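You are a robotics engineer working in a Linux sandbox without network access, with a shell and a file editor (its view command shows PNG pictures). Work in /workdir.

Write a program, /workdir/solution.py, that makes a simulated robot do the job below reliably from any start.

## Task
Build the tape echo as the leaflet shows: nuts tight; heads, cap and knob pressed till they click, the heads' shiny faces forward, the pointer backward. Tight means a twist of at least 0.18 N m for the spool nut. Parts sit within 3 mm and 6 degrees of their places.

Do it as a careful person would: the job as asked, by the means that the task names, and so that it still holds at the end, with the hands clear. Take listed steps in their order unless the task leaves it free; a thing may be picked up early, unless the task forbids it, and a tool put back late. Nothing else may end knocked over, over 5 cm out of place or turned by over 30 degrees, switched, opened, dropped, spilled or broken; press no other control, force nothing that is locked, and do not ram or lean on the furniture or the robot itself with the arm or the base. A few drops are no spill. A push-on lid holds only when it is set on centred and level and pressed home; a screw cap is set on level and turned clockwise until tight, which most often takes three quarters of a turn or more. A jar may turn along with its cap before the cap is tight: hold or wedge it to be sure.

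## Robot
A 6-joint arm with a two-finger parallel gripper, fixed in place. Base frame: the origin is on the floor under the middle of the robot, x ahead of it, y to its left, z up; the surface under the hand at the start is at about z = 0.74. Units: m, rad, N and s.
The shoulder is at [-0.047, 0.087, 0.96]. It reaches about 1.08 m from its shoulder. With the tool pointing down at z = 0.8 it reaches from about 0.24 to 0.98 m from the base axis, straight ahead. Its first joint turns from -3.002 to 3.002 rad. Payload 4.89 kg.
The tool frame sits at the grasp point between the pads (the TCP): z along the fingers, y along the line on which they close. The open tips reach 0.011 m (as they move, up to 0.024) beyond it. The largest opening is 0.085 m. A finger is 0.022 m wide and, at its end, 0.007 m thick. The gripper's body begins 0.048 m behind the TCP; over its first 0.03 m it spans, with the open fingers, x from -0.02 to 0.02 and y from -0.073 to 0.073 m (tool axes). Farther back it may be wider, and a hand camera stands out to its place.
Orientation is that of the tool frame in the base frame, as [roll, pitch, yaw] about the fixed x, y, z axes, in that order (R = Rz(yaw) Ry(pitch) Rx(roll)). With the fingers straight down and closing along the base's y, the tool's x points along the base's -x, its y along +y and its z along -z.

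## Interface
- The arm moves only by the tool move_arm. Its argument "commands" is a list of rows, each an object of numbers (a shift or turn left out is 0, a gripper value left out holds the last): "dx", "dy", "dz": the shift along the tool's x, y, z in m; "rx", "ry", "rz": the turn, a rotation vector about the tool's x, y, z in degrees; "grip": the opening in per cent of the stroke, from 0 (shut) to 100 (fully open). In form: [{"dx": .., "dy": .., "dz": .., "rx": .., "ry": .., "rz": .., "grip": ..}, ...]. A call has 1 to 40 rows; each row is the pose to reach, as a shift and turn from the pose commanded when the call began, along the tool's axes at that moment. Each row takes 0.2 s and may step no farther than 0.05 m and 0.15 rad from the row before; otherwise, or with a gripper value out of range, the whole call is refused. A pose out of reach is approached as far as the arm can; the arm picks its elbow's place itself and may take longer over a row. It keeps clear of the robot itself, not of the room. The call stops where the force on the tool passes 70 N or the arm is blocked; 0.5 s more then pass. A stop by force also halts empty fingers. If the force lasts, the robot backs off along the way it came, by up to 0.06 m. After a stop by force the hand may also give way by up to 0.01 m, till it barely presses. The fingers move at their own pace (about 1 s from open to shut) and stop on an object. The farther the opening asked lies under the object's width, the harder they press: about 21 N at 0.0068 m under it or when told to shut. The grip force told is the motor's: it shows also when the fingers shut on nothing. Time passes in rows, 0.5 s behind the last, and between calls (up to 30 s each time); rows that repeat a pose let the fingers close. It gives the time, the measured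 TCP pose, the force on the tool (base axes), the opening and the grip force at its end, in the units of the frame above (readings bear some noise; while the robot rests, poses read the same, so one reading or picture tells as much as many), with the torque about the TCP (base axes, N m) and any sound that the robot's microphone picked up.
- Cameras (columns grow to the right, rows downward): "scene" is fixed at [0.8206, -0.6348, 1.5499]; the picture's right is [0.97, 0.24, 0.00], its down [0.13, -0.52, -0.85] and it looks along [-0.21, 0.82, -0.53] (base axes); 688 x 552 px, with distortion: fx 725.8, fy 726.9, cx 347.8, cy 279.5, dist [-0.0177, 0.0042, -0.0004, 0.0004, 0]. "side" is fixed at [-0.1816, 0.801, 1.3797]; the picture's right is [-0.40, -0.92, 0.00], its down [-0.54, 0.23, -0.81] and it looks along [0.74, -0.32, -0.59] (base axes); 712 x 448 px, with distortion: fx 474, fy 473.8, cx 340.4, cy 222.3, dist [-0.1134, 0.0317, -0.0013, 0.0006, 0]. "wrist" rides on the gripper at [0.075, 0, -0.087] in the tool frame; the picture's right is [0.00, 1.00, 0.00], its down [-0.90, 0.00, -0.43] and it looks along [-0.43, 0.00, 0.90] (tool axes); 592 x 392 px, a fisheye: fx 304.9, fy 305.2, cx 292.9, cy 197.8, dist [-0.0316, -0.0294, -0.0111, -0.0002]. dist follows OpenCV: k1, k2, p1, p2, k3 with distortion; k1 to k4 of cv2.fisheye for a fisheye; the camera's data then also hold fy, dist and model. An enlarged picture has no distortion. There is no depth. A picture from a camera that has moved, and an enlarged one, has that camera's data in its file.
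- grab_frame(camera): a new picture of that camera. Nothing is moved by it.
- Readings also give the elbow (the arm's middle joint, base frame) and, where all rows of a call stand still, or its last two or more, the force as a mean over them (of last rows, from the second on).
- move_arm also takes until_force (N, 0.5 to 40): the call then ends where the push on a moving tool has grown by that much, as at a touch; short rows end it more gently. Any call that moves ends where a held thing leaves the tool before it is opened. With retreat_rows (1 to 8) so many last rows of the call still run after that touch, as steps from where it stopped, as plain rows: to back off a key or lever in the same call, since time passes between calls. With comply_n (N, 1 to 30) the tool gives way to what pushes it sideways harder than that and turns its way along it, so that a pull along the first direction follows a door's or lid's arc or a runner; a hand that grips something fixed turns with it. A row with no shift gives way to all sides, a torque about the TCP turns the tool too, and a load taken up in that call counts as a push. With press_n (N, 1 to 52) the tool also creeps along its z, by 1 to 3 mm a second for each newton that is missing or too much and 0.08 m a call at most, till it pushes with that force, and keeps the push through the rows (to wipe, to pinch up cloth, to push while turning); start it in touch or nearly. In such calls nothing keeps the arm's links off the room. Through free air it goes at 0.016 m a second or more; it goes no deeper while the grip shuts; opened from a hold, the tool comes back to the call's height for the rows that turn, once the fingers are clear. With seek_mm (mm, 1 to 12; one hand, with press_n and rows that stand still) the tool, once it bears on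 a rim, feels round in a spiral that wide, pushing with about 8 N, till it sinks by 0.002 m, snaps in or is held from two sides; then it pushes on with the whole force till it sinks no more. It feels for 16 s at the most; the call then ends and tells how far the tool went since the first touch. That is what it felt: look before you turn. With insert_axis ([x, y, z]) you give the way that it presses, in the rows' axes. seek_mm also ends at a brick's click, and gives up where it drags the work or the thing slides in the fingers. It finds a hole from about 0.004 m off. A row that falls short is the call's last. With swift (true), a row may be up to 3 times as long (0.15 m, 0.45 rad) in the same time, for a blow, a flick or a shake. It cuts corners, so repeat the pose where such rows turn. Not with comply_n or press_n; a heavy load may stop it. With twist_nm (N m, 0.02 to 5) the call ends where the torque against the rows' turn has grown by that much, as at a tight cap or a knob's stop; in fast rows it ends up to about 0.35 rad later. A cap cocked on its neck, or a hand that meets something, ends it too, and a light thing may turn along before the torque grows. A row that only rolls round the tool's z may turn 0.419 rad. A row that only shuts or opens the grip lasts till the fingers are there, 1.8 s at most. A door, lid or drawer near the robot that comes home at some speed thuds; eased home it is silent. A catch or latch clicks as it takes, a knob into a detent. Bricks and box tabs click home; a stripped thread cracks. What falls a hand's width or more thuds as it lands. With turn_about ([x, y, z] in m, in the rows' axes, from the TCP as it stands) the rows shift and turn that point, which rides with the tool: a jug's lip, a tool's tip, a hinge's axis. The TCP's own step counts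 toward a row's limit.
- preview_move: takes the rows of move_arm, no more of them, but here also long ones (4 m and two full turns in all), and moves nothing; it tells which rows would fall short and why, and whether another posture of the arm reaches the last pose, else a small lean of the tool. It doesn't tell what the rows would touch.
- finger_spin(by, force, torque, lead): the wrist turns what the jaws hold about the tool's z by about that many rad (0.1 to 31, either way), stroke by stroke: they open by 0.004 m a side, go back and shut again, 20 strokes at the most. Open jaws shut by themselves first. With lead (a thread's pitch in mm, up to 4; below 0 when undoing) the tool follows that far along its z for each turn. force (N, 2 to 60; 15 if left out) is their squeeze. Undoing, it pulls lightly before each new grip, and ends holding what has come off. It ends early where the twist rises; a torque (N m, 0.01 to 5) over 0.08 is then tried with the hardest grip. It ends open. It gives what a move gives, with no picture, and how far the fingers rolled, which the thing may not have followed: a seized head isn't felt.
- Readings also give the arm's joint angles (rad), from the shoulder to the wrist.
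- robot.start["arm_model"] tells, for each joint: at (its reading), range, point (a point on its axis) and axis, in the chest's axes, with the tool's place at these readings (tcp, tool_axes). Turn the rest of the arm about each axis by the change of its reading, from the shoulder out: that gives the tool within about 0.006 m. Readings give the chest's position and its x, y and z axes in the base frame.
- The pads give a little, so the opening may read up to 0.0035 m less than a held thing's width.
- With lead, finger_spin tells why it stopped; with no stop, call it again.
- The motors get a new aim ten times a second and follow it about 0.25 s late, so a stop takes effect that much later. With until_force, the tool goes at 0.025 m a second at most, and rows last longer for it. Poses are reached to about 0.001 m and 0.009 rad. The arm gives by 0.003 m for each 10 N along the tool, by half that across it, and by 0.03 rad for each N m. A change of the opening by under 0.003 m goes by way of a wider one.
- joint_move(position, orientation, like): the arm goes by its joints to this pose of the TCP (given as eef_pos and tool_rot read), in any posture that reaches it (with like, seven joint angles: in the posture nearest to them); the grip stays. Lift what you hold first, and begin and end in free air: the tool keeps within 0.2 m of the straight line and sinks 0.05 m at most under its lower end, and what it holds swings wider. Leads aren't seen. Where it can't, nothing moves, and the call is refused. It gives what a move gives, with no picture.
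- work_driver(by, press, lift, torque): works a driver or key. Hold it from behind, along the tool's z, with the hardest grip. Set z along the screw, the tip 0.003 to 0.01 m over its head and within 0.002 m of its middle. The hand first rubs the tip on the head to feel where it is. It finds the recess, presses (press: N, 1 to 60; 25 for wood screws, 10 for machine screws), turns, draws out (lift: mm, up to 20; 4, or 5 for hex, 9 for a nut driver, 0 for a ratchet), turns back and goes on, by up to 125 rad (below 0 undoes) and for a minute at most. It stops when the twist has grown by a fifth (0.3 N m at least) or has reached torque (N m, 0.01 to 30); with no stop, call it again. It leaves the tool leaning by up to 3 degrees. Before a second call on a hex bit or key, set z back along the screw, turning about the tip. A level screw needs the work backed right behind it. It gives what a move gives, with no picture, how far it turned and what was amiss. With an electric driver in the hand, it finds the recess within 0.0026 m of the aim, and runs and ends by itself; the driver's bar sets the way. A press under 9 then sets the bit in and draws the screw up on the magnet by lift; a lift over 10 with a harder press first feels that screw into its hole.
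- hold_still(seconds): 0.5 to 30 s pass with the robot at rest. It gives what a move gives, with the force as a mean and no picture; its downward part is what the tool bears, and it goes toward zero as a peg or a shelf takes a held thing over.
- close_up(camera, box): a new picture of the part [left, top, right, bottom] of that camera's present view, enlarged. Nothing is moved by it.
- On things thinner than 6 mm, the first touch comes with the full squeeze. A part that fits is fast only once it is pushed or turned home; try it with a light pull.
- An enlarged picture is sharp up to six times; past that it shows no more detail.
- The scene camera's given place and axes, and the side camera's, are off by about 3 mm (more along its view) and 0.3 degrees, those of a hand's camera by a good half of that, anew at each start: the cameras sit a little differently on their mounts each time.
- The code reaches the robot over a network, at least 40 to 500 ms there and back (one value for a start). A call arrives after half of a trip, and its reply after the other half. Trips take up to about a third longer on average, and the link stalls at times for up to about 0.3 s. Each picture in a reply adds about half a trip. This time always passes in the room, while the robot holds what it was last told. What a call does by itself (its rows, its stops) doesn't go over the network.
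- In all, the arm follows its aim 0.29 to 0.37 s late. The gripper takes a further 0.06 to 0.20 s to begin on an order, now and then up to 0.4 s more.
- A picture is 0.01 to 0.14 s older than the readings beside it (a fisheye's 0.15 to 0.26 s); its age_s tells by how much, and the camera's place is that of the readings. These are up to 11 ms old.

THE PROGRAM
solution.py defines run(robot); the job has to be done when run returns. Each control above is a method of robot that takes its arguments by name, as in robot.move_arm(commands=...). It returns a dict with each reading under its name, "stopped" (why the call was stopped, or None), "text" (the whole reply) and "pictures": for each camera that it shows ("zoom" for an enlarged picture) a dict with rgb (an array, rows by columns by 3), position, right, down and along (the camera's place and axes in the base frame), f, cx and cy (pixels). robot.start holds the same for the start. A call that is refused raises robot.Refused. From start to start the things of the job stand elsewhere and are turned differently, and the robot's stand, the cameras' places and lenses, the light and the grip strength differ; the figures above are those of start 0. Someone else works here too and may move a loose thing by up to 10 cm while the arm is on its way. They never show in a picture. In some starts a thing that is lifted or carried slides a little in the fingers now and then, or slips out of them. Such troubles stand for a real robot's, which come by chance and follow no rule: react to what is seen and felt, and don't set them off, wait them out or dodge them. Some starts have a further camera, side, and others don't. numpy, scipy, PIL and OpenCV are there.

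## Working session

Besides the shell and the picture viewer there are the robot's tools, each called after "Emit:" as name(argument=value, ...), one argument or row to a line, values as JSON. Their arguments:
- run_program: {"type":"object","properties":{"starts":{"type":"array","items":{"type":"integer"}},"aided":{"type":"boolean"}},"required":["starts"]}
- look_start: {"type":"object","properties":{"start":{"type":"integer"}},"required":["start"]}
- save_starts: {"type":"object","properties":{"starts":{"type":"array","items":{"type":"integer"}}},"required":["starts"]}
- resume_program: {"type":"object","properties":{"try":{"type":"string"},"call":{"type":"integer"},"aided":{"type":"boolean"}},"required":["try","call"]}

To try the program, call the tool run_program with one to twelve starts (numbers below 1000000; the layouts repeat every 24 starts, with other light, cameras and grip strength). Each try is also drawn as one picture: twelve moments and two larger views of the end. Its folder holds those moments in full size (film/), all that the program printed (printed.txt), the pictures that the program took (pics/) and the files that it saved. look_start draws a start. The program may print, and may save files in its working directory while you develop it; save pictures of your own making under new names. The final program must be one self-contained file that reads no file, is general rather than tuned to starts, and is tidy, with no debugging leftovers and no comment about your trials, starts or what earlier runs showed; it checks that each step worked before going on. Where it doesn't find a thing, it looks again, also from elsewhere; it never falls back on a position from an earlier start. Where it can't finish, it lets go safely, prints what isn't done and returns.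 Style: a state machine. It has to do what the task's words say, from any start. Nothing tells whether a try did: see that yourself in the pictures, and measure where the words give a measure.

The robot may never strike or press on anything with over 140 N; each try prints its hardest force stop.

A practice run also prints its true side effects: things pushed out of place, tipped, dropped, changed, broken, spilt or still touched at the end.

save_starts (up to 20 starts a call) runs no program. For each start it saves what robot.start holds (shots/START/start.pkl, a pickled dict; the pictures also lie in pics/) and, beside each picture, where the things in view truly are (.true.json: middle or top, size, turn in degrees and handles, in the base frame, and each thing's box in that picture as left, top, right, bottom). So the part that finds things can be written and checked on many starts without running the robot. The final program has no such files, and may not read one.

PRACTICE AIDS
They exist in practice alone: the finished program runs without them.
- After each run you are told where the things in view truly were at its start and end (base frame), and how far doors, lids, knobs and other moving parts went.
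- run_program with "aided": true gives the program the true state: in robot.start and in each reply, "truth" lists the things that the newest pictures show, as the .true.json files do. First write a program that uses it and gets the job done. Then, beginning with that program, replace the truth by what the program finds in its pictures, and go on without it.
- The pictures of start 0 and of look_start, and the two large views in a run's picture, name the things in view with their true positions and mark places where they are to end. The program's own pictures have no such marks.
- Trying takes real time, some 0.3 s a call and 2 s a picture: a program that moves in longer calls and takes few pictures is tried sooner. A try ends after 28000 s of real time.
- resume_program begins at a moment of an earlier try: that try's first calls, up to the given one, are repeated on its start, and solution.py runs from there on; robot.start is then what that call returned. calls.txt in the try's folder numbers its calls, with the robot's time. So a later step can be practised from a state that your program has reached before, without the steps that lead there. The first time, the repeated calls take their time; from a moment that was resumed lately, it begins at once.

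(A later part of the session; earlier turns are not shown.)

```bash
cd /workdir; cat src/20_vision.py src/45_search.py
```

```text
# ---------------------------------------------------------------- pictures and fitting

class View:
    """An enlarged (distortion-free) picture with its camera.

    `mount` corrects the camera's given place, `white` is the colour that the deck's plate has in it.
    """

    def __init__(self, picture, mount=Pose(), white=np.zeros(3)):
        axes = np.array([picture["right"], picture["down"], picture["along"]], float).T
        self.given = Pose(picture["position"], Rotation.from_matrix(axes).as_matrix())
        self.camera = self.given @ mount
        self.f = float(picture["f"])
        self.centre = np.array([picture["cx"], picture["cy"]]) - 0.5
        self.rgb = cv2.GaussianBlur(np.asarray(picture["rgb"], np.float32), (0, 0), 0.9)
        self.tone = np.log(self.rgb + 20)
        self.size = np.array(self.rgb.shape[1::-1])
        self.white, self.screens = white, []

    def project(self, points):
        q = self.camera.local(points)
        return self.centre + self.f * q[..., :2] / np.maximum(q[..., 2:], 1e-3)

    def rays(self, pixels):
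        q = (pixels - self.centre) / self.f
        return unit(np.concatenate([q, np.ones_like(q[..., :1])], -1)) @ self.camera.R.T

    def on_level(self, pixels, z):
        rays = self.rays(pixels)
        return self.camera.p + rays * (z - self.camera.p[2]) / np.minimum(rays[..., 2:], -1e-3)

    def scale(self, point):
        """Pixels for a metre at a point."""
        return self.f / max(self.camera.local(point)[2], 0.01)

    def rim(self, points):
        """How far out in the picture points lie: 0 in its middle, 1 at its border."""
        return np.abs(2 * self.project(points) / self.size - 1).max(-1)

    def shows(self, points, margin=3):
        """Tells which points lie in the picture with none of the known bodies in front of them."""
        pixels = self.project(points)
        clear = ((pixels > margin) & (pixels < self.size - 1 - margin)).all(-1)
        for shape, pose in self.screens:
            clear &= ~shape.blocks(pose.local(points), pose.local(self.camera.p))
        return clear

    def sample(self, image, pixels):
        flat = pixels.reshape(-1, pixels.shape[-2], 2).astype(np.float32)
        values = cv2.remap(image, flat, None, cv2.INTER_LINEAR, borderMode=cv2.BORDER_REPLICATE)
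        return values.reshape(pixels.shape[:-1] + image.shape[2:])

    def colours(self, points):
        """Lightness, redness and blueness at the points, as logarithms and against the plate's colour."""
        red, green, blue = np.moveaxis(np.log(self.sample(self.rgb, self.project(points)) + 8), -1, 0)
        return np.stack([(red + green + blue) / 3, red - green, blue - green], -1) - self.white

    def edges(self, shape, pose, reach):
        """Looks for the shape's edges within `reach` of where the pose puts them.

        Gives the edge points, the normals of the planes through the eye and the edges found, the
        points' distances from these planes and a trust in each from 0 to 1.
        """
        points, tangents, seen = shape.outline(pose.local(self.camera.p))
        points, tangents = pose(points[seen]), tangents[seen] @ pose.R.T
        seen = self.shows(points)
        points, tangents = points[seen], tangents[seen]
        if not len(points):
            return points, points, np.zeros(0), np.zeros(0)
        pixels = self.project(points)
        along = unit(self.project(points + 1e-4 * tangents) - pixels)
        across = along[:, ::-1] * (-1, 1)
        span = max(1.5, reach * self.scale(points.mean(0)))
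        stride = max(0.5, min(1.0, span / 12))
        lag = int(round(1.25 / stride))
        steps = stride * np.arange(-int(span / stride) - lag - 1, int(span / stride) + lag + 2)
        line = pixels[:, None] + across[:, None] * steps[:, None]
        wide = np.clip(0.25 * shape.step * self.scale(points.mean(0)), 1, 3)
        strips = np.array([self.sample(self.tone, line + k * wide * along[:, None]) for k in (-1, 0, 1)])
        jumps = strips[:, :, 2 * lag:] - strips[:, :, :-2 * lag]
        jump = np.maximum(norm(jumps.mean(0)) - 0.5 * norm(jumps[0] - jumps[2]), 0)
        before, here, after = jump[:, :-2], jump[:, 1:-1], jump[:, 2:]
        steps = steps[lag + 1:-lag - 1]
        trust = here ** 2 / (here ** 2 + 0.07 ** 2) * ((here >= before) & (here > after))
        merit = trust * here ** 0.25 * np.exp(-0.8 * (steps / span) ** 2)
        k = np.arange(len(points)), merit.argmax(1)
        fine = 0.5 * (before[k] - after[k]) / np.minimum(before[k] - 2 * here[k] + after[k], -1e-6)
        found = pixels + across * (steps[k[1]] + stride * np.clip(fine, -1, 1))[:, None]
        normals = unit(np.cross(self.rays(found), self.rays(found + along)))
        return points, normals, dot(normals, points - self.camera.p), trust[k]


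def fit(shape, pose, views, reaches, stiff=np.zeros(6), frame=np.eye(3), contacts=None):
    """Moves the pose until the shape's edges lie on those in the views.

    `stiff` holds the pose near its start: three shifts and three turns along the axes of `frame`, each as
    a number of edge points that pull it back. `contacts` gives for a pose the points that must touch
    something, with the normals and the gaps there.
    """
    start, lever = pose, shape.radius
    for reach in reaches:
        found = [view.edges(shape, pose, reach) for view in views]
        count = sum(len(edges[0]) for edges in found)
        if count < 8:
            break
        if contacts:
            points, normals, gaps = contacts(pose)
            found.append((points, normals, gaps, np.full(len(gaps), 0.1 * count * reach / MM)))
        points, normals, misses, trust = map(np.concatenate, zip(*found))
        slopes = np.c_[normals @ frame, np.cross(points - pose.p, normals) @ frame / lever]
        drift = np.r_[(pose.p - start.p) @ frame, turn_of(pose.R @ start.R.T) @ frame * lever]
        step, weights = np.zeros(6), trust.copy()
        for width in (0.7, 0.45, 0.3):
            weights[:count] = (trust / (1 + ((misses + slopes @ step) / (width * reach)) ** 2) ** 2)[:count]
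            normal = slopes.T * weights @ slopes + np.diag(stiff + 0.05)
            step = -np.linalg.solve(normal, slopes.T @ (weights * misses) + stiff * drift)
        pose = Pose(pose.p + frame @ step[:3], turn(frame @ step[3:] / lever) @ pose.R)
    return pose


def support(shape, pose, views, slack):
    """The share of the shape's visible edges that the views show, and these edges' length in a view."""
    _, _, misses, trust = map(np.concatenate, zip(*(v.edges(shape, pose, 1.5 * slack) for v in views)))
    share = (trust * np.exp(-0.5 * (misses / slack) ** 2)).sum() / (len(trust) + 5)
    return float(share), len(trust) * shape.step / len(views)


def calibrate(shape, pose, mount, views, reaches):
    """Fits a level body's place and the camera's true place on its mount to views from several sides."""
    lever = 0.2
    doubt = np.r_[np.full(4, 1e-3), np.full(3, 0.1), np.full(3, 0.8)]
    for reach in reaches:
        found = []
        for view in views:
            view.camera = view.given @ mount
            points, normals, misses, trust = view.edges(shape, pose, reach)
            axes = view.given.R
            found.append((np.c_[normals, np.cross(points - pose.p, normals)[:, 2] / lever, -normals @ axes,
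                                np.cross(normals, points - view.camera.p) @ axes / lever], misses, trust))
        slopes, misses, trust = map(np.concatenate, zip(*found))
        drift = np.r_[np.zeros(4), mount.p, turn_of(mount.R) * lever]
        step = np.zeros(10)
        for width in (0.7, 0.45, 0.3):
            weights = trust / (1 + ((misses + slopes @ step) / (width * reach)) ** 2) ** 2
            step = -np.linalg.solve(slopes.T * weights @ slopes + np.diag(doubt),
                                    slopes.T @ (weights * misses) + doubt * drift)
        pose = Pose(pose.p + step[:3], spin(step[3] / lever) @ pose.R)
        mount = Pose(mount.p + step[4:7], turn(step[7:] / lever) @ mount.R)
    for view in views:
        view.camera = view.given @ mount
    return pose, mount


# ---------------------------------------------------------------- finding parts in pictures

REACHES = np.array([2.2, 1.5, 1.0, 0.7]) * MM
LEVEL, FREE = np.array([0, 0, 20, 200, 200, 0]), np.full(6, 0.3)
BELIEVED = 0.33


class Part:
    """A part in some pose, weighed against views.

    `score` is the share of its edges and colours that they bear out; `weight`, which also grows with
    the length of these edges, decides between rival accounts of the same spot.
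    """

    def __init__(self, kind, pose, views=()):
        self.kind, self.pose, self.score, self.weight = kind, pose, 0.0, 0.0
        if views:
            skin, matches, facing = pose(kind.skin), [], 0
            for view in views:
                seen = kind.faces(pose.local(view.camera.p))
                matches.extend(likeness(view.colours(skin), kind.palette[kind.paint])[seen & view.shows(skin)])
                facing += seen.sum()
            distance = np.mean([norm(view.camera.p - pose.p) for view in views])
            share, length = support(kind.shape, pose, views, 0.2 * MM + 0.0015 * distance)
            self.score = share * np.sum(matches) / np.sqrt((len(matches) + 1) * (facing + 1))
            self.weight = self.score * length ** 0.25 * (1 if kind.slant(pose.R, np.eye(3)) < 2 * DEG else 0.93)

    def middle(self):
        return self.pose(self.kind.shape.middle)

    def covers(self, points, margin):
        return self.kind.shape.distance(self.pose.local(points)).min() < margin

    def overlaps(self, other):
        apart = norm(self.middle() - other.middle())
        return apart < self.kind.shape.radius + other.kind.shape.radius and (
            apart < 12 * MM or any(a.covers(b.pose(b.kind.hull), -2.5 * MM) for a, b in ((self, other), (other, self))))


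def spots(view, deck, on_deck):
    """Places on the bench where the picture has edges in all directions, each as (strength, point)."""
    scale = view.scale(view.on_level(view.size / 2, deck.p[2] + BOARD_Z * MM))
    shrink = min(1.0, 1 / (MM * scale))
    tone = cv2.resize(view.tone, None, fx=shrink, fy=shrink, interpolation=cv2.INTER_AREA)
    dy, dx = np.gradient(cv2.GaussianBlur(tone, (0, 0), 0.7), axis=(0, 1))
    energy = dot(dx, dx) + dot(dy, dy) + 0.06 ** 2
    xx, xy, yy = (cv2.GaussianBlur(dot(a, b) / energy, (0, 0), 9) for a, b in ((dx, dx), (dx, dy), (dy, dy)))
    strength = (xx + yy) / 2 - np.hypot((xx - yy) / 2, xy)
    rows, columns = np.nonzero((strength == ndimage.maximum_filter(strength, 11)) & (strength > 0.045))
    pixels = (np.c_[columns, rows] + 0.5) / shrink
    points = view.on_level(pixels, deck.p[2] + (BOARD_Z + 4) * MM)
    high = view.on_level(pixels, deck.p[2] + 10 * MM)
    over_deck = floor_under(deck, high) > deck.p[2] - MM
    points[over_deck] = high[over_deck]
    good = on_bench(deck, points, 8 * MM) & view.shows(points, 8) & (on_deck | ~over_deck)
    return list(zip((strength[rows, columns] * (1 - view.rim(points) ** 2 / 2))[good], points[good]))


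def match(kind, view, point, rotations):
    """Slides the kind's outline and colours over the picture round a point, for each of the rotations.

    Gives for each rotation its best weight and where the part's middle then seems to be.
    """
    cell, body, shift = kind.shape.radius / 14, 15, 13
    way = point - view.camera.p
    frame = swing(view.camera.R[:, 2], unit(way)) @ view.camera.R
    axes = frame[:, :2]
    size = 2 * (body + shift) + 1
    ticks = (np.arange(2 * size) + 0.5 - size) * cell / 2
    grid = point + np.stack(np.meshgrid(ticks, ticks), -1) @ axes.T
    tone, colours = (cv2.resize(image.astype(np.float32), (size, size), interpolation=cv2.INTER_AREA)
                     for image in (view.sample(view.tone, view.project(grid)), view.colours(grid)))
    dy, dx = np.gradient(cv2.GaussianBlur(tone, (0, 0), 0.6), axis=(0, 1))
    slopes = np.array([norm(dy * np.cos(a) - dx * np.sin(a)) for a in np.arange(8) * np.pi / 8])
    slopes = np.maximum(slopes - np.roll(slopes, 4, 0), 0)
    maps = np.concatenate([slopes / (slopes + 0.05), likeness(colours, kind.palette[:, None, None])])
    maps = np.where(view.shows(grid[::2, ::2]), maps, 0.35).astype(np.float32)
    windows = sliding_window_view(maps, (2 * shift + 1,) * 2, (1, 2)).reshape(-1, (2 * shift + 1) ** 2)

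    eyes = kind.shape.middle - way @ rotations
    turned = rotations.swapaxes(1, 2) @ frame

    def slide(points, layers, seen):
        x, y, z = np.moveaxis((points - kind.shape.middle) @ turned, -1, 0)
        columns, rows = np.clip(np.rint([x, y] / (cell + cell * z / norm(way))).astype(int) + body, 0, 2 * body)
        cells = (layers * (2 * body + 1) + rows) * (2 * body + 1) + columns
        template = sparse.csr_matrix((np.ones(seen.sum(), np.float32), (np.nonzero(seen)[0], cells[seen])),
                                     (len(rotations), len(windows)))
        return template @ windows / (seen.sum(1)[:, None] + 1)

    points, tangents, seen = kind.shape.outline(eyes)
    scores = slide(points, np.rint(heading(tangents @ turned) * 8 / np.pi).astype(int) % 8, seen)
    scores *= slide(kind.skin[::3], 8 + kind.paint[::3], kind.faces(eyes, 3))
    rows, columns = np.divmod(scores.argmax(1), 2 * shift + 1)
    return (scores.max(1) * (seen.sum(1) * kind.shape.step) ** 0.25,
            point + (np.c_[columns, rows] - shift) * cell @ axes.T)


class Footing:
    """What bears a leaning part: the table and the board's edge, or the deck's plate with its posts."""

    def __init__(self, kind, deck, point):
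        self.hull, self.deck = kind.hull, deck
        self.levels = LEVELS[:1] if point[2] > deck.p[2] else LEVELS[1:]

    def contacts(self, pose):
        hull = self.deck.local(pose(self.hull))
        points = [hull[[level.distance(hull).argmin()]] for level in self.levels]
        return (self.deck(np.vstack(points)),
                np.vstack([level.normals(point) for level, point in zip(self.levels, points)]) @ self.deck.R.T,
                np.hstack([level.distance(point) for level, point in zip(self.levels, points)]))

    def bears(self, pose, slack):
        return np.abs(self.contacts(pose)[2]).max() < slack


def standing(kind, R, eye, through, deck, leaning):
    """The poses in which a part, turned by R and seen with its middle in one direction, rests on something."""
    hull = (kind.hull - kind.shape.middle) @ R.T
    low = hull[:, 2].min()
    feet, poses = hull[hull[:, 2] < low + 2.5 * MM], []
    for level in deck.p[2] + np.array([0, BOARD_Z, TABLE_Z]) * MM:
        middle = eye + (through - eye) * (level - low - eye[2]) / (through - eye)[2]
        pose = Pose(middle - R @ kind.shape.middle, R)
        borne = feet[np.abs(floor_under(deck, middle + feet) - level) < MM]
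        if not len(borne) or not on_bench(deck, middle + hull[::5], -2 * MM).all():
            continue
        if leaning:
            astride = R[2, 2] > 0.999 and len(borne) < len(feet) and not poses
            fitting = astride or Footing(kind, deck, middle).bears(pose, 7 * MM)
        else:
            balanced = (borne @ np.transpose(circle(1, 0))).max(0).min() > -4 * MM
            fitting = balanced and BENCH.distance(deck.local(middle + hull)).min() > -5 * MM
        poses += [pose] if fitting else []
    return poses


def refit(kind, pose, views, deck, leaning):
    """Fits a kind from a rough pose to the views that show it best; gives the outcome and its twin."""
    views = sorted(views, key=lambda view: view.rim(pose(kind.shape.middle)))[:5]
    seen = np.array([view.shows(pose(kind.hull[::20])).mean() for view in views])
    views = [view for view, share in zip(views, seen) if share > max(0.4, 0.8 * seen.max())][:3]
    if not views:
        return []
    reaches = np.r_[np.sqrt(kind.shape.radius * MM) * np.array([0.9, 0.6]), REACHES]
    if leaning:
        footing = Footing(kind, deck, pose(kind.shape.middle))
        pose = fit(kind.shape, pose, views, np.repeat(reaches, (1, 2, 3, 2, 1, 1)), FREE, contacts=footing.contacts)
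        if not footing.bears(pose, 3 * MM):
            return []
    else:
        pose = fit(kind.shape, pose, views, reaches, LEVEL)
    return [Part(kind, pose, views)] + ([] if kind.twin is None else [Part(kind, pose @ kind.twin, views)])


def accounts(kind, views, point, deck, leaning):
    """Yields lists of fitted parts of a kind that may lie at a point in the first view, the likeliest first."""
    rotations = kind.leanings if leaning else kind.rests
    weights, middles = match(kind, views[0], point, rotations)
    weights *= np.where(rotations[:, 2, 2] > 0.999, 1, 0.85)
    least, left = max(0.15, 0.65 * weights.max()), 3 + leaning if kind.round else 5
    for best in np.argsort(-weights)[:100]:
        poses = weights[best] > least and standing(kind, rotations[best], views[0].camera.p, middles[best], deck, leaning)
        if poses and left:
            left -= 1
            weights[kind.slant(rotations, rotations[best]) < (14 if leaning else 35) * DEG] = 0
            yield [part for pose in poses for part in refit(kind, pose, views, deck, leaning)]


def recognise(kinds, views, point, deck, enough):
    """Accounts of what lies at a point in the first view, the best first.

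    Leaning poses are tried at the edges of the board and on the deck, unless another has `enough` of a score.
    """
    ticks = np.arange(-12, 13) * MM
    colours = views[0].colours(point + np.stack(np.meshgrid(ticks, ticks, 0), -1)[:, :, 0])
    kinds = [kind for kind in kinds if (likeness(colours, kind.palette[0]) > 0.7).mean() > 0.08]
    around = floor_under(deck, point + np.array(circle(50, 0)) * MM)
    flat = np.ptp(around) == 0 and around[0] < deck.p[2]
    found = []
    for leaning in (False, True):
        if leaning and (flat or any(part.score > enough for part in found)):
            break
        sources = [accounts(kind, views, point, deck, leaning) for kind in kinds]
        firsts = [next(source, []) for source in sources]
        found += sum(firsts, [])
        least = 0.7 * max([0.2] + [part.weight for part in found])
        for source, first in zip(sources, firsts):
            if len(kinds) == 1 or any(part.weight > least for part in first):
                found += sum(source, [])
    return sorted(found, key=lambda part: -part.weight)


def find_parts(wanted, views, deck, known=(), on_deck=False):
    """The parts of the wanted kinds (a list with repeats) in the views, other than the known ones."""
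    seeds = sorted(((strength, point, view) for view in views for strength, point in spots(view, deck, on_deck)),
                   key=lambda seed: -seed[0])
    found, chosen, tried = [], [], []
    for _, point, view in seeds:
        sure = [part for part in chosen if part.score > 0.5]
        if len(sure) == len(wanted):
            break
        ray = point + np.linspace(-0.03, 0.03, 13)[:, None] * unit(point - view.camera.p)
        if any(part.covers(ray, 2 * MM) for part in [*sure, *known]) or sum(norm(point - p) < 12 * MM for p in tried) > 1:
            continue
        tried.append(point)
        found += recognise(dict.fromkeys(wanted), [view] + [v for v in views if v is not view], point, deck, 0.55)
        chosen, left = [], list(wanted)
        for part in sorted(found, key=lambda part: -part.weight):
            if part.score > BELIEVED and part.kind in left and not any(map(part.overlaps, [*chosen, *known])):
                chosen.append(part)
                left.remove(part.kind)
    return chosen


def in_hand(kind, tool, hold, view):
    """A held part as a view shows it; `hold` is where it lay in the tool's frame, before it may have slid."""
    pose = tool @ hold
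    pose = Pose(pose(kind.shape.middle), pose.R)
    stiff = np.array([0.3, 100, 0.3, 100, 1, 0.3 if kind is KNOB else 100])

    def settled(start, stiff):
        start = Pose(start.p - start.R @ kind.shape.middle, start.R)
        return Part(kind, fit(kind.shape, start, [view], np.r_[3 * MM, REACHES], stiff, tool.R), [view])

    kept = settled(pose, stiff + (0, 0, 60, 0, 30, 0))
    slid = max((settled(Pose(pose.p + tool.R @ (x * MM, 0, z * MM), turn(pitch * DEG * tool.R[:, 1]) @ pose.R), stiff)
                for x, z, pitch in itertools.product((-4, 0, 4), (-4, 0, 4, 8), (-14, 0, 14))),
               key=lambda part: part.score)
    return slid if slid.score > 1.15 * kept.score else kept


def on_post(seat, deck, views):
    """The seat's part as views show it on its post, at any height."""
    kind, home = seat.kind, deck @ seat.place
    starts = [home.moved(rise * UP) @ twin for rise in np.arange(0, seat.entry + 3 * MM, 3 * MM)
              for twin in (Pose(), kind.twin) if twin]
    stiff = np.array([40, 40, 0.3, 60, 60, 0.3])
    return max((Part(kind, fit(kind.shape, start, views, np.r_[3 * MM, REACHES], stiff), views) for start in starts),
               key=lambda part: part.score)
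```

```bash
cd /workdir; cat dev/survey_test.py dev/close_test.py dev/det.py dev/data.py dev/lib.py dev/two.sh dev/build.sh; sed -n 1,60p dev/base.py
```

```text
exec(open('/workdir/dev/det.py').read())
for d in RUNS[int(sys.argv[1])::2]:
    rec=setup(d); deck=rec['deck']; T=rec['truth0']
    vs=[p['view'] for p in rec['pics'] if p['tag']=='survey']
    t0=time.time(); F=find_parts(KIT,vs,deck)
    C=np.array([t['centre'] for t in T])
    print(d[-8:],len(F),round(time.time()-t0,1),'scores',' '.join('%.2f'%s for s in sorted(f.score for f in F)))
    for f in F:
        t=T[norm(C-f.middle()).argmin()]; e=err(f,t)
        if t['name']!=f.kind.name or e[0]>4 or e[1]>4 or e[2]>4: print('    ',f.kind.name,'%.2f'%f.score,'truth',t['name'],t['tilt'],np.round(e,1))
    for t in T:
        if not any(norm(f.middle()-t['centre'])<0.01 for f in F): print('     MISSED',t['name'],t['tilt'])
    sys.stdout.flush()
exec(open('/workdir/dev/det.py').read())
rng=np.random.default_rng(0); ims=[]; E={}
for d in RUNS[int(sys.argv[1])::2]:
    rec=setup(d); deck=rec['deck']
    for t in rec['truth0']:
        vs=[p['view'] for p in rec['pics'] if p['tag']=='close' and p['truth'] is t]
        if not vs: continue
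        k=BYNAME[t['name']]; t0=time.time()
        F=recognise([k],vs,np.array(t['centre'])+rng.normal(0,0.002,3),deck,0.8)
        if not F: print(d[-7:],k.name,'NONE'); continue
        f=F[0]; e=err(f,t); riv=max([g.weight for g in F if k.angle(g.pose.R,f.pose.R)>20*DEG],default=0)/f.weight
        E.setdefault(k.name,[]).append([f.score,riv,*e,*((f.middle()-t['centre'])*1000),time.time()-t0])
        if e[0]>3.8 or e[1]>3 or e[2]>3 or f.score<0.4 or riv>0.9:
            print(d[-7:],k.name,t['tilt'],'score %.2f rival %.2f'%(f.score,riv),np.round(e,1)); ims.append(overlay(vs[0],[(k.shape,f.pose)],1.5))
for n,e in E.items(): print(n.ljust(15),np.median(e,0).round(2),'min score %.2f'%np.min(e,0)[0])
mont(ims,6,300,'/tmp/o%s.png'%sys.argv[1])
import sys; sys.path.insert(0,'/workdir/dev')
from lib import *; load(globals()); exec(open('/workdir/dev/data.py').read()); exec(open('/workdir/dev/draw.py').read()); from mont import mont
KINDS=[ERASE,RECORD,PLAY,COVER,ROLLER,SLEEVE,PINCH,CAP,FULL_SPOOL,EMPTY_SPOOL,NUT,KNOB]
KIT=[s.kind for s in SEATS]
BYNAME={k.name:k for k in KINDS}
RUNS=sorted(glob.glob('/workdir/runs/014*')+glob.glob('/workdir/runs/015*'))
def setup(d):
    rec=load_run(d); deck=rec['deck']
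    g=np.stack(np.meshgrid(np.arange(-120,121,8),np.arange(-80,81,8),0),-1).reshape(-1,3)*MM
    vs=[View(p,rec['mount']) for p in rec['pics'] if p['tag']=='deck']
    white=np.median(np.vstack([v.colours(deck(g))[v.shows(deck(g))] for v in vs]),0)
    for p in rec['pics']:
        v=p['view']=View(p,rec['mount'],white)
        v.screens=[(BENCH,deck),(LEAFLET,deck@LEAFLET_FOOT),(finger_shape(p['gap']),Pose(*p['tool']))]
    return rec
def err(f,t):
    tl=f.pose.tilt()/DEG
    if len(f.kind.same)>1 and f.kind.round: tl=min(tl,180-tl); tt=min(t['tilt'],180-t['tilt'])
    else: tt=t['tilt']
    y=0
    if not f.kind.round and not (f.kind is KNOB and t['tilt']>60):
        y=wrap(heading(f.pose.R[:,0])-t['yaw']*DEG)
        if f.kind is COVER: y=wrap(2*y)/2
        if abs(f.pose.R[2,0])>0.9: y=0
    return norm(f.middle()-t['centre'])*1000,abs(tl-tt),abs(y/DEG)
def load_run(d):
    rec=pickle.load(open(d+'/log.pkl','rb'))
    rec['deck']=Pose(*rec['deck']); rec['mount']=Pose(*rec['mount'])
    for p in rec['pics']: p['rgb']=cv2.imdecode(p['rgb'],cv2.IMREAD_UNCHANGED)
    return rec
import glob,pickle,sys,time,json,os
def load(g,upto='99'):
    for f in sorted(glob.glob('/workdir/src/*.py')):
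        if f.split('/')[-1][:2]<=upto: exec(compile(open(f).read(),f,'exec'),g)
    g['np'].set_printoptions(precision=4,suppress=True,linewidth=170)
export OMP_NUM_THREADS=1 OPENBLAS_NUM_THREADS=1; (timeout 550 python3 $1 0 > /tmp/o0 2>&1 & timeout 550 python3 $1 1 > /tmp/o1 2>&1; wait); cat /tmp/o0 /tmp/o1
python3 -c "
import cv2,numpy as np; cv2.imwrite('/tmp/o.png',np.vstack([cv2.imread('/tmp/o0.png'),cv2.imread('/tmp/o1.png')]))" 2>/dev/null
cd /workdir; cat src/*.py "$@" > solution.py; python3 -c "import ast;ast.parse(open('solution.py').read())"; wc -l solution.py; date
import numpy as np, cv2, pickle
from scipy.spatial.transform import Rotation as Rot
def unit(v):
    v=np.asarray(v,float); return v/np.linalg.norm(v)
def pose(r):
    return np.array(r['eef_pos'],float), Rot.from_euler('xyz',r['tool_rot']).as_matrix()
def down(yaw):
    c,s=np.cos(yaw),np.sin(yaw)
    return np.array([[c,s,0],[s,-c,0],[0,0,-1.]])
CAM_P=np.array([0.075,0,-0.087]); CAM_R=np.array([[0,1,0],[-0.9031,0,-0.4294],[-0.4294,0,0.9031]]).T
class Arm:
    def __init__(s,robot):
        s.robot=robot; s.r=robot.start; s.p,s.R=pose(s.r)
    def go(s,p,R=None,grip=None,step=0.04,hold=1,**kw):
        R=s.R if R is None else R
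        for _ in range(3):
            d=s.R.T@(np.array(p)-s.p); rv=Rot.from_matrix(s.R.T@R).as_rotvec()
            n=max(1,int(np.ceil(max(np.linalg.norm(d)/step,np.linalg.norm(rv)/0.14))))
            m=min(n,38); rows=[]
            for i in list(range(1,m+1))+[m]*hold:
                a=i/n; row=dict(zip(('dx','dy','dz','rx','ry','rz'),map(float,np.r_[d*a,np.degrees(rv*a)])))
                if grip is not None: row['grip']=grip
                rows.append(row)
            s.r=s.robot.move_arm(commands=rows,**kw)
            s.p=s.p+s.R@d*m/n; s.R=s.R@Rot.from_rotvec(rv*m/n).as_matrix()
            if s.r['stopped']:
                s.p,s.R=pose(s.r); break
            if m==n: break
        return s.r
    def cam_to(s,eye,target,xdir):
        z=unit(np.array(target)-eye); x=unit(xdir-z*(z@xdir)); Rc=np.c_[x,np.cross(z,x),z]
        R=Rc@CAM_R.T
        return s.go(eye-R@CAM_P,R)
def fish_px(pic,P):
    d=np.array([pic['right'],pic['down'],pic['along']])@(np.asarray(P)-pic['position'])
    r=np.hypot(d[0],d[1]); th=np.arctan2(r,d[2]); k=pic['dist']
    td=th*(1+k[0]*th**2+k[1]*th**4+k[2]*th**6+k[3]*th**8)
    return np.array([pic['f']*td*d[0]/r+pic['cx'],pic['fy']*td*d[1]/r+pic['cy']]),np.linalg.norm(d)
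LOG=[]
def zoom(A,P,rad,tag=''):
    p,R=pose(A.r); w=dict(A.robot.start['pictures']['wrist']) if not hasattr(A,'w') else A.w
    Rc=R@CAM_R
    w.update(position=p+R@CAM_P,right=Rc[:,0],down=Rc[:,1],along=Rc[:,2])
    c,d=fish_px(w,P); h=rad/d*305
    box=[int(max(0,c[0]-h)),int(max(0,c[1]-h)),int(min(591,c[0]+h)),int(min(391,c[1]+h))]
    r=A.robot.close_up(camera='wrist',box=box)
    z=r['pictures']['zoom']; z['tag']=tag; z['eef']=A.r['eef_pos']; z['rot']=A.r['tool_rot']; z['box']=box; z['gap']=A.r['finger_gap']; z['q']=A.r['joint angles']
    LOG.append(z); return z
def save(extra=None):
    pickle.dump((LOG,extra),open('log.pkl','wb'))
def tool(az,tilt=0.,side=0.):
    """az: heading the camera looks along (from camera to fingers); tilt>0 leans the fingers along that heading."""
    return down(az+np.pi)@Rot.from_euler('yx',[-tilt,side]).as_matrix()
def view(A,P,dist,az,tilt=0.,off=0.0,side=0.,grip=None):
    R=tool(az,tilt,side); Rc=R@CAM_R
    eye=np.asarray(P)-dist*(Rc@[0,np.sin(off),np.cos(off)])
    return A.go(eye-R@CAM_P,R,grip=grip,hold=2)
```

```bash
cd /workdir; cat src/65_grasps.py; cat dev/mock.py
```

```text
# ---------------------------------------------------------------- choosing grasps

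STANDOFF = 0.05
PAD = 11 * MM
FLOPS = np.arange(0, 41, 5) * DEG

# Ways of fitting the hand in, the roomiest first: (gap at each finger, padding, least room), in mm.
ROOMY, SNUG, TIGHT, GRAZING = np.array([(6, 3, 3), (4, 1, 2.5), (2.5, 0, 1.5), (2.5, 0, 0.3)]) * MM


class Grasp:
    """A tool pose on a part. A `direct` grasp takes it to its seat, any other to a place for a new grasp."""

    def __init__(self, tool, part, width, opening, direct):
        self.tool, self.width, self.opening, self.direct = tool, width, opening, direct
        self.hold = tool.inverse() @ part.pose


def backed(pose, distance=STANDOFF):
    return pose.moved(-distance * pose.R[:, 2])


def pinches(kind):
    """Yields the ways of closing on a kind: tool axes, middle and (x, half width, z) of the points of touch."""
    shape = kind.shape
    if len(shape.cylinders):
        touch = np.array([(0, r, shape.middle[2] - z) for r, low, high, _, _ in shape.cylinders
                          for z in np.linspace(low, high, int((high - low) / MM) + 1)])
        for angle in np.arange(0, 360, 10) * DEG:
            yield spin(angle) @ FLIPPED, shape.middle, touch
    else:
        low, high = shape.boxes[0]
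        for axes in [*spin(np.arange(4) * 90 * DEG) @ FLIPPED, turn([90 * DEG, 0, 0]), turn([-90 * DEG, 0, 0])]:
            x, y, z = np.abs((high - low) / 2 @ axes)
            if y < 0.035:
                touch = itertools.product(np.arange(MM - x, x, 2 * MM), [y], np.arange(MM - z, z, 2 * MM))
                yield axes, (low + high) / 2, np.array(list(touch))


def candidates(part):
    """All grasps from above that take a part well: tool places, tool axes, widths, widest widths and costs."""
    pitches = turn(np.arange(0, 360, 5)[:, None] * DEG * [0, 1, 0])
    across, along = [0, 3, -3, 6, -6, 10, -10, 20, -20], np.arange(-15, 6.1, 1.25)
    offsets = np.array(list(itertools.product(across, [0], along))) * MM
    found = []
    for axes, middle, touch in pinches(part.kind):
        R = part.pose.R @ axes @ pitches
        for i in np.flatnonzero((R[:, 2, 2] < -0.35) & (np.abs(R[:, 2, 1]) < 0.6)):
            x, half, z = np.moveaxis(touch @ pitches[i] + offsets[:, None], -1, 0)
            inside = np.minimum(PAD - np.abs(x), -z)
            width = 2 * np.where(inside > -1.2 * MM, half, 0).max(1)
            held = (np.clip(inside / (6 * MM), 0, 1) * (2 * half > width[:, None] - 1e-4)).sum(1)
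            good = (held > 0) & ((inside > 2 * MM) & (2 * half > width[:, None] - 1e-4)).any(1)
            place = offsets[good] + tip_depth(width[good])[:, None] * UP
            found.append((part.pose(middle) - place @ R[i].T, np.tile(R[i], (good.sum(), 1, 1)), width[good],
                          np.full(good.sum(), 2 * half.max()), held[good], offsets[good]))
    p, R, width, widest, held, offsets = map(np.concatenate, zip(*found))
    lean = np.arccos(np.minimum(-R[:, 2, 2], 1))
    cost = 1.5 * (1 - held / held.max()) + 150 * np.abs(offsets[:, 0]) - 5 * offsets[:, 2] + lean / 3 + lean ** 2 / 2
    return p, R, width, widest, cost


def set_down_ways(part, p, R, width):
    """For grasps (p, R): the direction in the tool's frame to turn upward for setting the part down, and the
    angle through which it then still has to tip by itself (infinite where the hand would meet the table).

    A part that is upside down is first laid on its side.
    """
    axis = part.pose.R[:, 2] @ R
    size = np.ptp(part.kind.shape.bounds, axis=0)
    if part.kind.slant(part.pose.R, np.eye(3)) > 125 * DEG:
        side = unit(np.cross(axis, [0, 1, 0]))
        aims, most = [side, -side], 16 * DEG
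    else:
        aims, most = [axis * same[2, 2] for same in part.kind.same], 0.75 * np.arctan2(size[:2].min(), size[2])
    balls = hand_balls(np.median(width), 2 * MM)
    hull = (part.pose(part.kind.shape.points[::3]) - p[:, None]) @ R
    ups, flops = np.zeros_like(p), np.full(len(p), np.inf)
    for flop, aim in itertools.product(FLOPS[FLOPS < most][::-1], aims):
        up = np.cos(flop) * aim + np.sin(flop) * unit(aim * aim[:, 2:] - UP)
        room = (up @ balls[:, :3].T - balls[:, 3]).min(1) - dot(hull, up[:, None]).min(1)
        good = (room > 2.5 * MM) & (up[:, 2] < -0.5)
        ups[good], flops[good] = up[good], flop
    return ups, flops


def hand_room(world, p, R, width, opening, padding, without):
    """The least room for the hand at tool poses: shut, open, and on its way there along the fingers."""
    room = np.full(len(p), FAR)
    for gap, back in ((width, 0), (opening, 0), (opening, 0.3 * STANDOFF), (opening, STANDOFF)):
        rest = np.flatnonzero(room > 0)
        room[rest] = np.minimum(room[rest], world.clearance(p[rest] - back * R[rest, :, 2], R[rest],
                                                            hand_balls(gap, padding), without))
    return room


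def seatings(world, seat, part, hold, width, q):
    """Poses of a held part in its seat that leave room for the hand, the best first."""
    seated = world.deck @ seat.place
    poses = [Pose(seated(part.kind.shape.middle - R @ part.kind.shape.middle), seated.R @ R) for R in seat.turns]
    tools = [pose @ hold.inverse() for pose in poses]
    p, R = np.array([tool.p for tool in tools]), np.array([tool.R for tool in tools])
    shut = hand_room(world, p, R, width, width + 8 * MM, 0, part)
    room = hand_room(world, p, R, width, width + 8 * MM, 4 * MM, part) + shut
    joints = world.kinematics.solve(p, R)
    cost = 0.1 * np.abs(joints - q).max(-1) - 150 * np.minimum(room, 8 * MM) + np.maximum(np.abs(joints[:, 5]) - 2.7, 0)
    return [poses[i] for i in np.argsort(cost) if shut[i] > MM]


def resting_places(world, part, hold, width, q):
    """Tool poses that set a held part down on a free spot within easy reach, the best first."""
    tool = part.pose @ hold.inverse()
    (up,), (flop,) = set_down_ways(part, tool.p[None], tool.R[None], np.array([width]))
    up = up if np.isfinite(flop) else -UP
    spots = np.array([world.at(x, y, 0) for x in range(-420, 421, 30) for y in range(-260, 61, 20)])
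    spots[:, 2] = floor_under(world.deck, spots)
    rings = spots[:, None] + np.array(circle(part.kind.shape.radius / MM + 30, 0)) * MM
    flat = (floor_under(world.deck, rings) == spots[:, 2:]).all(1) & (spots[:, 2] < world.deck.p[2])
    free = np.full(len(spots), 0.2)
    for other in world.loose:
        if other is not part:
            free = np.minimum(free, other.kind.shape.distance(other.pose.local(spots)) - part.kind.shape.radius)
    reach = norm((spots - world.kinematics.base)[:, :2])
    cost = norm(spots - part.pose.p) + 0.5 * norm(spots - world.deck.p) - 4 * np.minimum(free, 0.06)
    spots = spots[[i for i in np.argsort(cost) if flat[i] and free[i] > 0.025 and 0.36 < reach[i] < 0.85][:25]]
    R = spin(np.arange(0, 360, 20) * DEG) @ swing(up, UP)
    lowest = (hold(part.kind.hull) @ up).min()
    p = spots[:, None] - R @ (hold(part.kind.shape.middle) + (lowest - hold(part.kind.shape.middle) @ up) * up)
    rank = np.repeat(np.arange(len(spots)), len(R))
    p, R = p.reshape(-1, 3), np.tile(R, (len(spots), 1, 1))
    room = hand_room(world, p + 4 * MM * UP, R, width, width + 12 * MM, 2 * MM, part)
    cost = 0.03 * rank + 0.2 * np.abs(world.kinematics.solve(p, R) - q).max(-1) - 100 * np.minimum(room, 6 * MM)
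    return [Pose(p[i], R[i]) for i in np.argsort(cost) if room[i] > 0]


def grasps(world, part, seat, q, failed=()):
    """Yields grasps for a part, the best first; with no seat, only those that set it down elsewhere.

    Grasps like the `failed` ones come late.
    """
    found = candidates(part)
    rough = hand_balls(found[2].min())
    possible = world.clearance(*found[:2], rough[(rough[:, 3] > 0.03) | (rough[:, 2] > 0.018)][::2], part) > -MM
    if not possible.any():
        return
    p, R, width, widest, cost = (values[possible] for values in found)
    joints = world.kinematics.solve(p, R)
    cost += 0.08 * np.abs(joints - q).max(-1) + np.maximum(np.abs(joints[:, 5]) - 2.7, 0)
    for grasp in failed:
        cost += 1.5 * (np.abs(R[:, :, 1] @ grasp.tool.R[:, 1]) > 0.9) * (R[:, :, 2] @ grasp.tool.R[:, 2] > 0.97)
    eyes = p + R @ (CAMERA.p - STANDOFF * UP)
    for shape, pose in world.fixtures()[::2]:
        cost += 2 * shape.blocks(pose.local(part.middle() + 0 * eyes), pose.local(eyes))
    axes = part.pose.R.T @ R
    skew = np.arccos(np.clip((-axes[:, 2, 2, None] * part.kind.same[:, 2, 2]).max(1), -1, 1))
    upright = part.kind.slant(part.pose.R, np.eye(3)) < 3 * DEG
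    costs = {True: np.full(len(p), np.inf)}
    if seat and (upright or not (seat.clicks or seat.screws)):
        square = (np.abs(axes[:, 1, 1]) > 0.99) | bool(len(part.kind.shape.cylinders))
        costs[True] = np.where(square & (skew < (1 if seat.screws else 11) * DEG), cost + 6 * skew, np.inf)
    for direct, (gap, padding, least) in ((True, ROOMY), (True, SNUG), (False, ROOMY), (False, SNUG),
                                          (True, TIGHT), (False, TIGHT), (False, GRAZING)):
        if direct not in costs:
            costs[direct] = cost + 4 * set_down_ways(part, p, R, width)[1]
        order = np.argsort(costs[direct])[:np.isfinite(costs[direct]).sum()]
        failures = 0
        for chunk in np.array_split(order, len(order) // 400 + 1):
            room = np.zeros(len(p))
            for shut, wide in set(zip(width[chunk], widest[chunk])):
                some = chunk[(width[chunk] == shut) & (widest[chunk] == wide)]
                room[some] = hand_room(world, p[some], R[some], shut, wide + 2 * gap, padding, part)
            for i in chunk[room[chunk] > least - 1e-5]:
                grasp = Grasp(Pose(p[i], R[i]), part, width[i], widest[i] + 2 * gap, direct)
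                if (seatings(world, seat, part, grasp.hold, width[i], q) if direct else
                        resting_places(world, part, grasp.hold, width[i], q)):
                    yield grasp
                failures += 1
                if failures > 60:
                    break
            if failures > 60:
                break
# kinematic stand-in for the robot with truth-fed vision: exercises the state machine only
exec(open('/workdir/dev/layouts.py').read())
class Mock:
    class Refused(Exception): pass
    def __init__(s,n,slip=0,shove=0,seed=0):
        s.w,_,s.start=layout(n); s.parts=s.w.loose; s.rng=np.random.default_rng(seed+n); s.slip,s.shove=slip,shove
        s.cmd=Pose(s.start['eef_pos'],Rotation.from_euler('xyz',s.start['tool_rot']).as_matrix()); s.gap=s.want=.085; s.held=None; s.calls=s.rows=s.pics=0; s.hits=[]; s.clicked=set(); s.state=''; s.turned={}
    def reply(s,stopped=None,heard=None):
        return {'eef_pos':s.cmd.p+s.rng.normal(0,.0002,3),'tool_rot':Rotation.from_matrix(s.cmd.R).as_euler('xyz'),'ft_force':[0,0,0],'torque':[0,0,0],'finger_gap':s.gap,'gripper_force':0,'stopped':stopped,'heard':heard,'text':'','t':0}
    def seat_of(s,part):
        for seat in SEATS:
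            if seat.kind is part.kind and norm((s.w.deck(seat.place.p)-part.middle())[:2])<.002 and part.kind.slant(part.pose.R,np.eye(3))<5*DEG: return seat
    def low(s,part):
        seat=s.seat_of(part); h=part.pose(part.kind.hull)
        if seat: return h[:,2].min()-s.w.deck(seat.place.p)[2]-(max(0,.007-s.turned.get(part,0)/6283) if seat.screws else 0)
        return (h[:,2]-floor_under(s.w.deck,h)).min()
    def drop(s,part,wild=False):
        k=part.kind; mid=part.middle()
        if not s.seat_of(part):
            if wild:
                for _ in range(500):
                    m=mid+np.r_[s.rng.normal(0,.05,2),0]; ring=m+np.array(circle(k.shape.radius/MM+3,0))*MM
                    R=spin(s.rng.uniform(0,6.3))@k.rests[s.rng.integers(len(k.rests))]
                    if np.ptp(floor_under(s.w.deck,ring))==0 and on_bench(s.w.deck,ring-UP*(m[2]-.76),0).all() and all(o is part or norm((o.middle()-m)[:2])>o.kind.shape.radius+k.shape.radius for o in s.parts) and POSTS.distance(s.w.deck.local(m)*(1,1,0)+.003*UP)>k.shape.radius: break
                mid=m
            else:
                R=part.pose.R; up=R[2]; i=np.abs(up*(1,1,1.3)).argmax(); a=R[:,i]*np.sign(up[i])
                if len(k.shape.cylinders) and i!=2: a=unit(UP-R[:,2]*R[2,2])
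                R=swing(a,UP)@R
            part.pose=Pose(mid-R@k.shape.middle,R)
        part.pose=part.pose.moved(-UP*s.low(part)); s.held=None
    def move_arm(s,commands,until_force=None,press_n=None,twist_nm=None,**kw):
        s.calls+=1; base=prev=s.cmd; poses=[]; assert 1<=len(commands)<=40
        for r in commands:
            p=base@Pose([r.get(k,0) for k in('dx','dy','dz')],turn([r.get(k,0)*DEG for k in('rx','ry','rz')])); d=prev.inverse()@p; rv=turn_of(d.R)
            assert norm(d.p)<=.05 and norm(rv)<=(.419 if norm(d.p)<1e-6 and norm(rv[:2])<1e-5 else .15),('step',s.state,d.p,rv)
            poses.append(p); prev=p
        heard=None
        for r,p in zip(commands,poses):
            s.rows+=1
            if not np.isfinite(s.w.kinematics.solve(p.p,p.R)).all(): s.hits.append((s.state,'reach')); return s.reply('out of reach')
            last=s.cmd; s.cmd=p; s.want=r.get('grip',s.want/.00085)*.00085
            if s.held and s.want>s.gap: s.drop(s.held)
            if not s.held:
                for part in s.parts:
                    h=p.local(part.pose(part.kind.hull)); i=(np.abs(h[:,0])<.011)&(h[:,2]<tip_depth(s.gap)-.0005)&(h[:,2]>-.015)&(np.abs(h[:,1])<s.gap/2+.001)
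                    if i.any() and s.want<np.ptp(h[i,1]) and s.want<s.gap:
                        s.held=part; s.gap=np.ptp(h[i,1]); s.hold=(p.inverse()@part.pose).moved([0,-(h[i,1].max()+h[i,1].min())/2,0]); break
                else: s.gap=s.want
            if s.held:
                s.held.pose=p@s.hold; low=s.low(s.held); seat=s.seat_of(s.held)
                if twist_nm and seat:
                    s.turned[s.held]=s.turned.get(s.held,0)+turn_of(last.R.T@p.R)[2]
                    if s.turned[s.held]>44: return s.reply('twist')
                elif low<-.0005 and p.p[2]<last.p[2]-1e-4:
                    s.cmd=p.moved(-low*UP); s.held.pose=s.cmd@s.hold
                    if not until_force: s.hits.append((s.state,'held part down',round(low*1000,1)))
                    return s.reply('force','snap' if seat and seat.clicks else None)
                if low>.01 and s.rng.random()<s.slip: part=s.held; s.drop(part,True); s.gap=s.want; print('   mock: slip',part.kind.name,(s.w.deck.local(part.middle())/MM).round(),round(part.pose.tilt()/DEG)); return s.reply('left the tool')
            b=hand_balls(s.gap); room=s.w.room(p(b[:,:3])[None],b[:,3],s.held)[0]
            if room<-.0012: s.hits.append((s.state,round(room*1000,1)))
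            if not s.held and s.rng.random()<s.shove:
                part=min([o for o in s.parts if not s.seat_of(o)],key=lambda o:norm(o.middle()-p.p),default=None)
                if part and norm(part.middle()-p.p)>.1: s.drop(part,True); print('   mock: moved',part.kind.name,(s.w.deck.local(part.middle())/MM).round(),round(part.pose.tilt()/DEG))
        return s.reply()
    def close_up(s,camera,box):
        s.pics+=1; cam=s.cmd@CAMERA; lens=s.start['pictures']['wrist']; c=(np.array(box[:2])+box[2:])/2-(lens['cx'],lens['cy']); th=norm(c)/305
        R=cam.R@swing(UP,np.r_[np.sin(th)*unit(c),np.cos(th)]); f=20/np.tan(max(box[2]-box[0],box[3]-box[1])/610)
        return {'pictures':{'zoom':dict(rgb=np.zeros((40,40,3),'u1'),position=cam.p,right=R[:,0],down=R[:,1],along=R[:,2],f=f,cx=20,cy=20)}}
    def hold_still(s,seconds): s.calls+=1; return s.reply()
    def finger_spin(s,**kw):
        s.calls+=1
        if s.held: s.drop(s.held)
        s.gap=s.want=.034; return s.reply('twist')
def copy(part):
    p=Part(part.kind,part.pose); p.score=p.weight=.7; return p
def visible(part,views): return any(v.shows(part.pose(part.kind.hull[::20]),0).mean()>.5 for v in views)
def play(n,**kw):
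    m=Mock(n,**kw); G=globals()
    G['find_deck']=lambda v:m.w.deck; G['calibrate']=lambda sh,pose,mount,*a:(pose,mount); G['support']=lambda *a:(1,1)
    G['find_parts']=lambda wanted,views,deck,known=(),on_deck=False:[copy(p) for p in m.parts if p.kind in wanted and visible(p,views) and not any(map(p.overlaps,known)) and (on_deck or p.middle()[2]<deck.p[2])]
    G['recognise']=lambda kinds,views,point,deck,e:[copy(p) for p in m.parts if p.kind in kinds and norm(p.middle()-point)<p.kind.shape.radius]
    G['refit']=lambda kind,pose,views,deck,l:[copy(p) for p in m.parts if p.kind is kind and norm(p.middle()-pose(kind.shape.middle))<.004]
    G['in_hand']=lambda kind,tool,hold,view:copy(m.held) if m.held else Part(kind,tool@hold)
    G['on_post']=lambda seat,deck,views:next((copy(p) for p in m.parts if m.seat_of(p) is seat),Part(seat.kind,deck@seat.place))
    job=Job(m); trace=[]
    for st in State:
        if st is not State.END:
            def wrapped(f=getattr(job,st.name.lower()),st=st):
                m.state=(job.seat and job.seat.kind.name,st.name); trace.append(st.name[:5]); return f()
            setattr(job,st.name.lower(),wrapped)
    t0=time.time(); job.run()
    ok=sum(bool(m.seat_of(p)) and abs(m.low(p))<.001 and p.kind.angle(p.pose.R,m.w.deck.R)<6*DEG for p in m.parts)
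    print(n,'seated',ok,'calls',m.calls,'rows',m.rows,'pics',m.pics,'cpu %.0f'%(time.time()-t0),dict(collections.Counter(trace)) if ok<15 or os.environ.get('V') else '','HITS' if m.hits else '',m.hits[:4]); sys.stdout.flush()
    if ok<15: print(' '.join(trace[-60:]))
NS=[int(a) for a in os.environ.get('NS','').split()] or list(range(24))
for n in NS[int(sys.argv[1])::2]: play(n,slip=float(os.environ.get('SLIP',0)),shove=float(os.environ.get('SHOVE',0)),seed=int(os.environ.get('SEED',0)))
```

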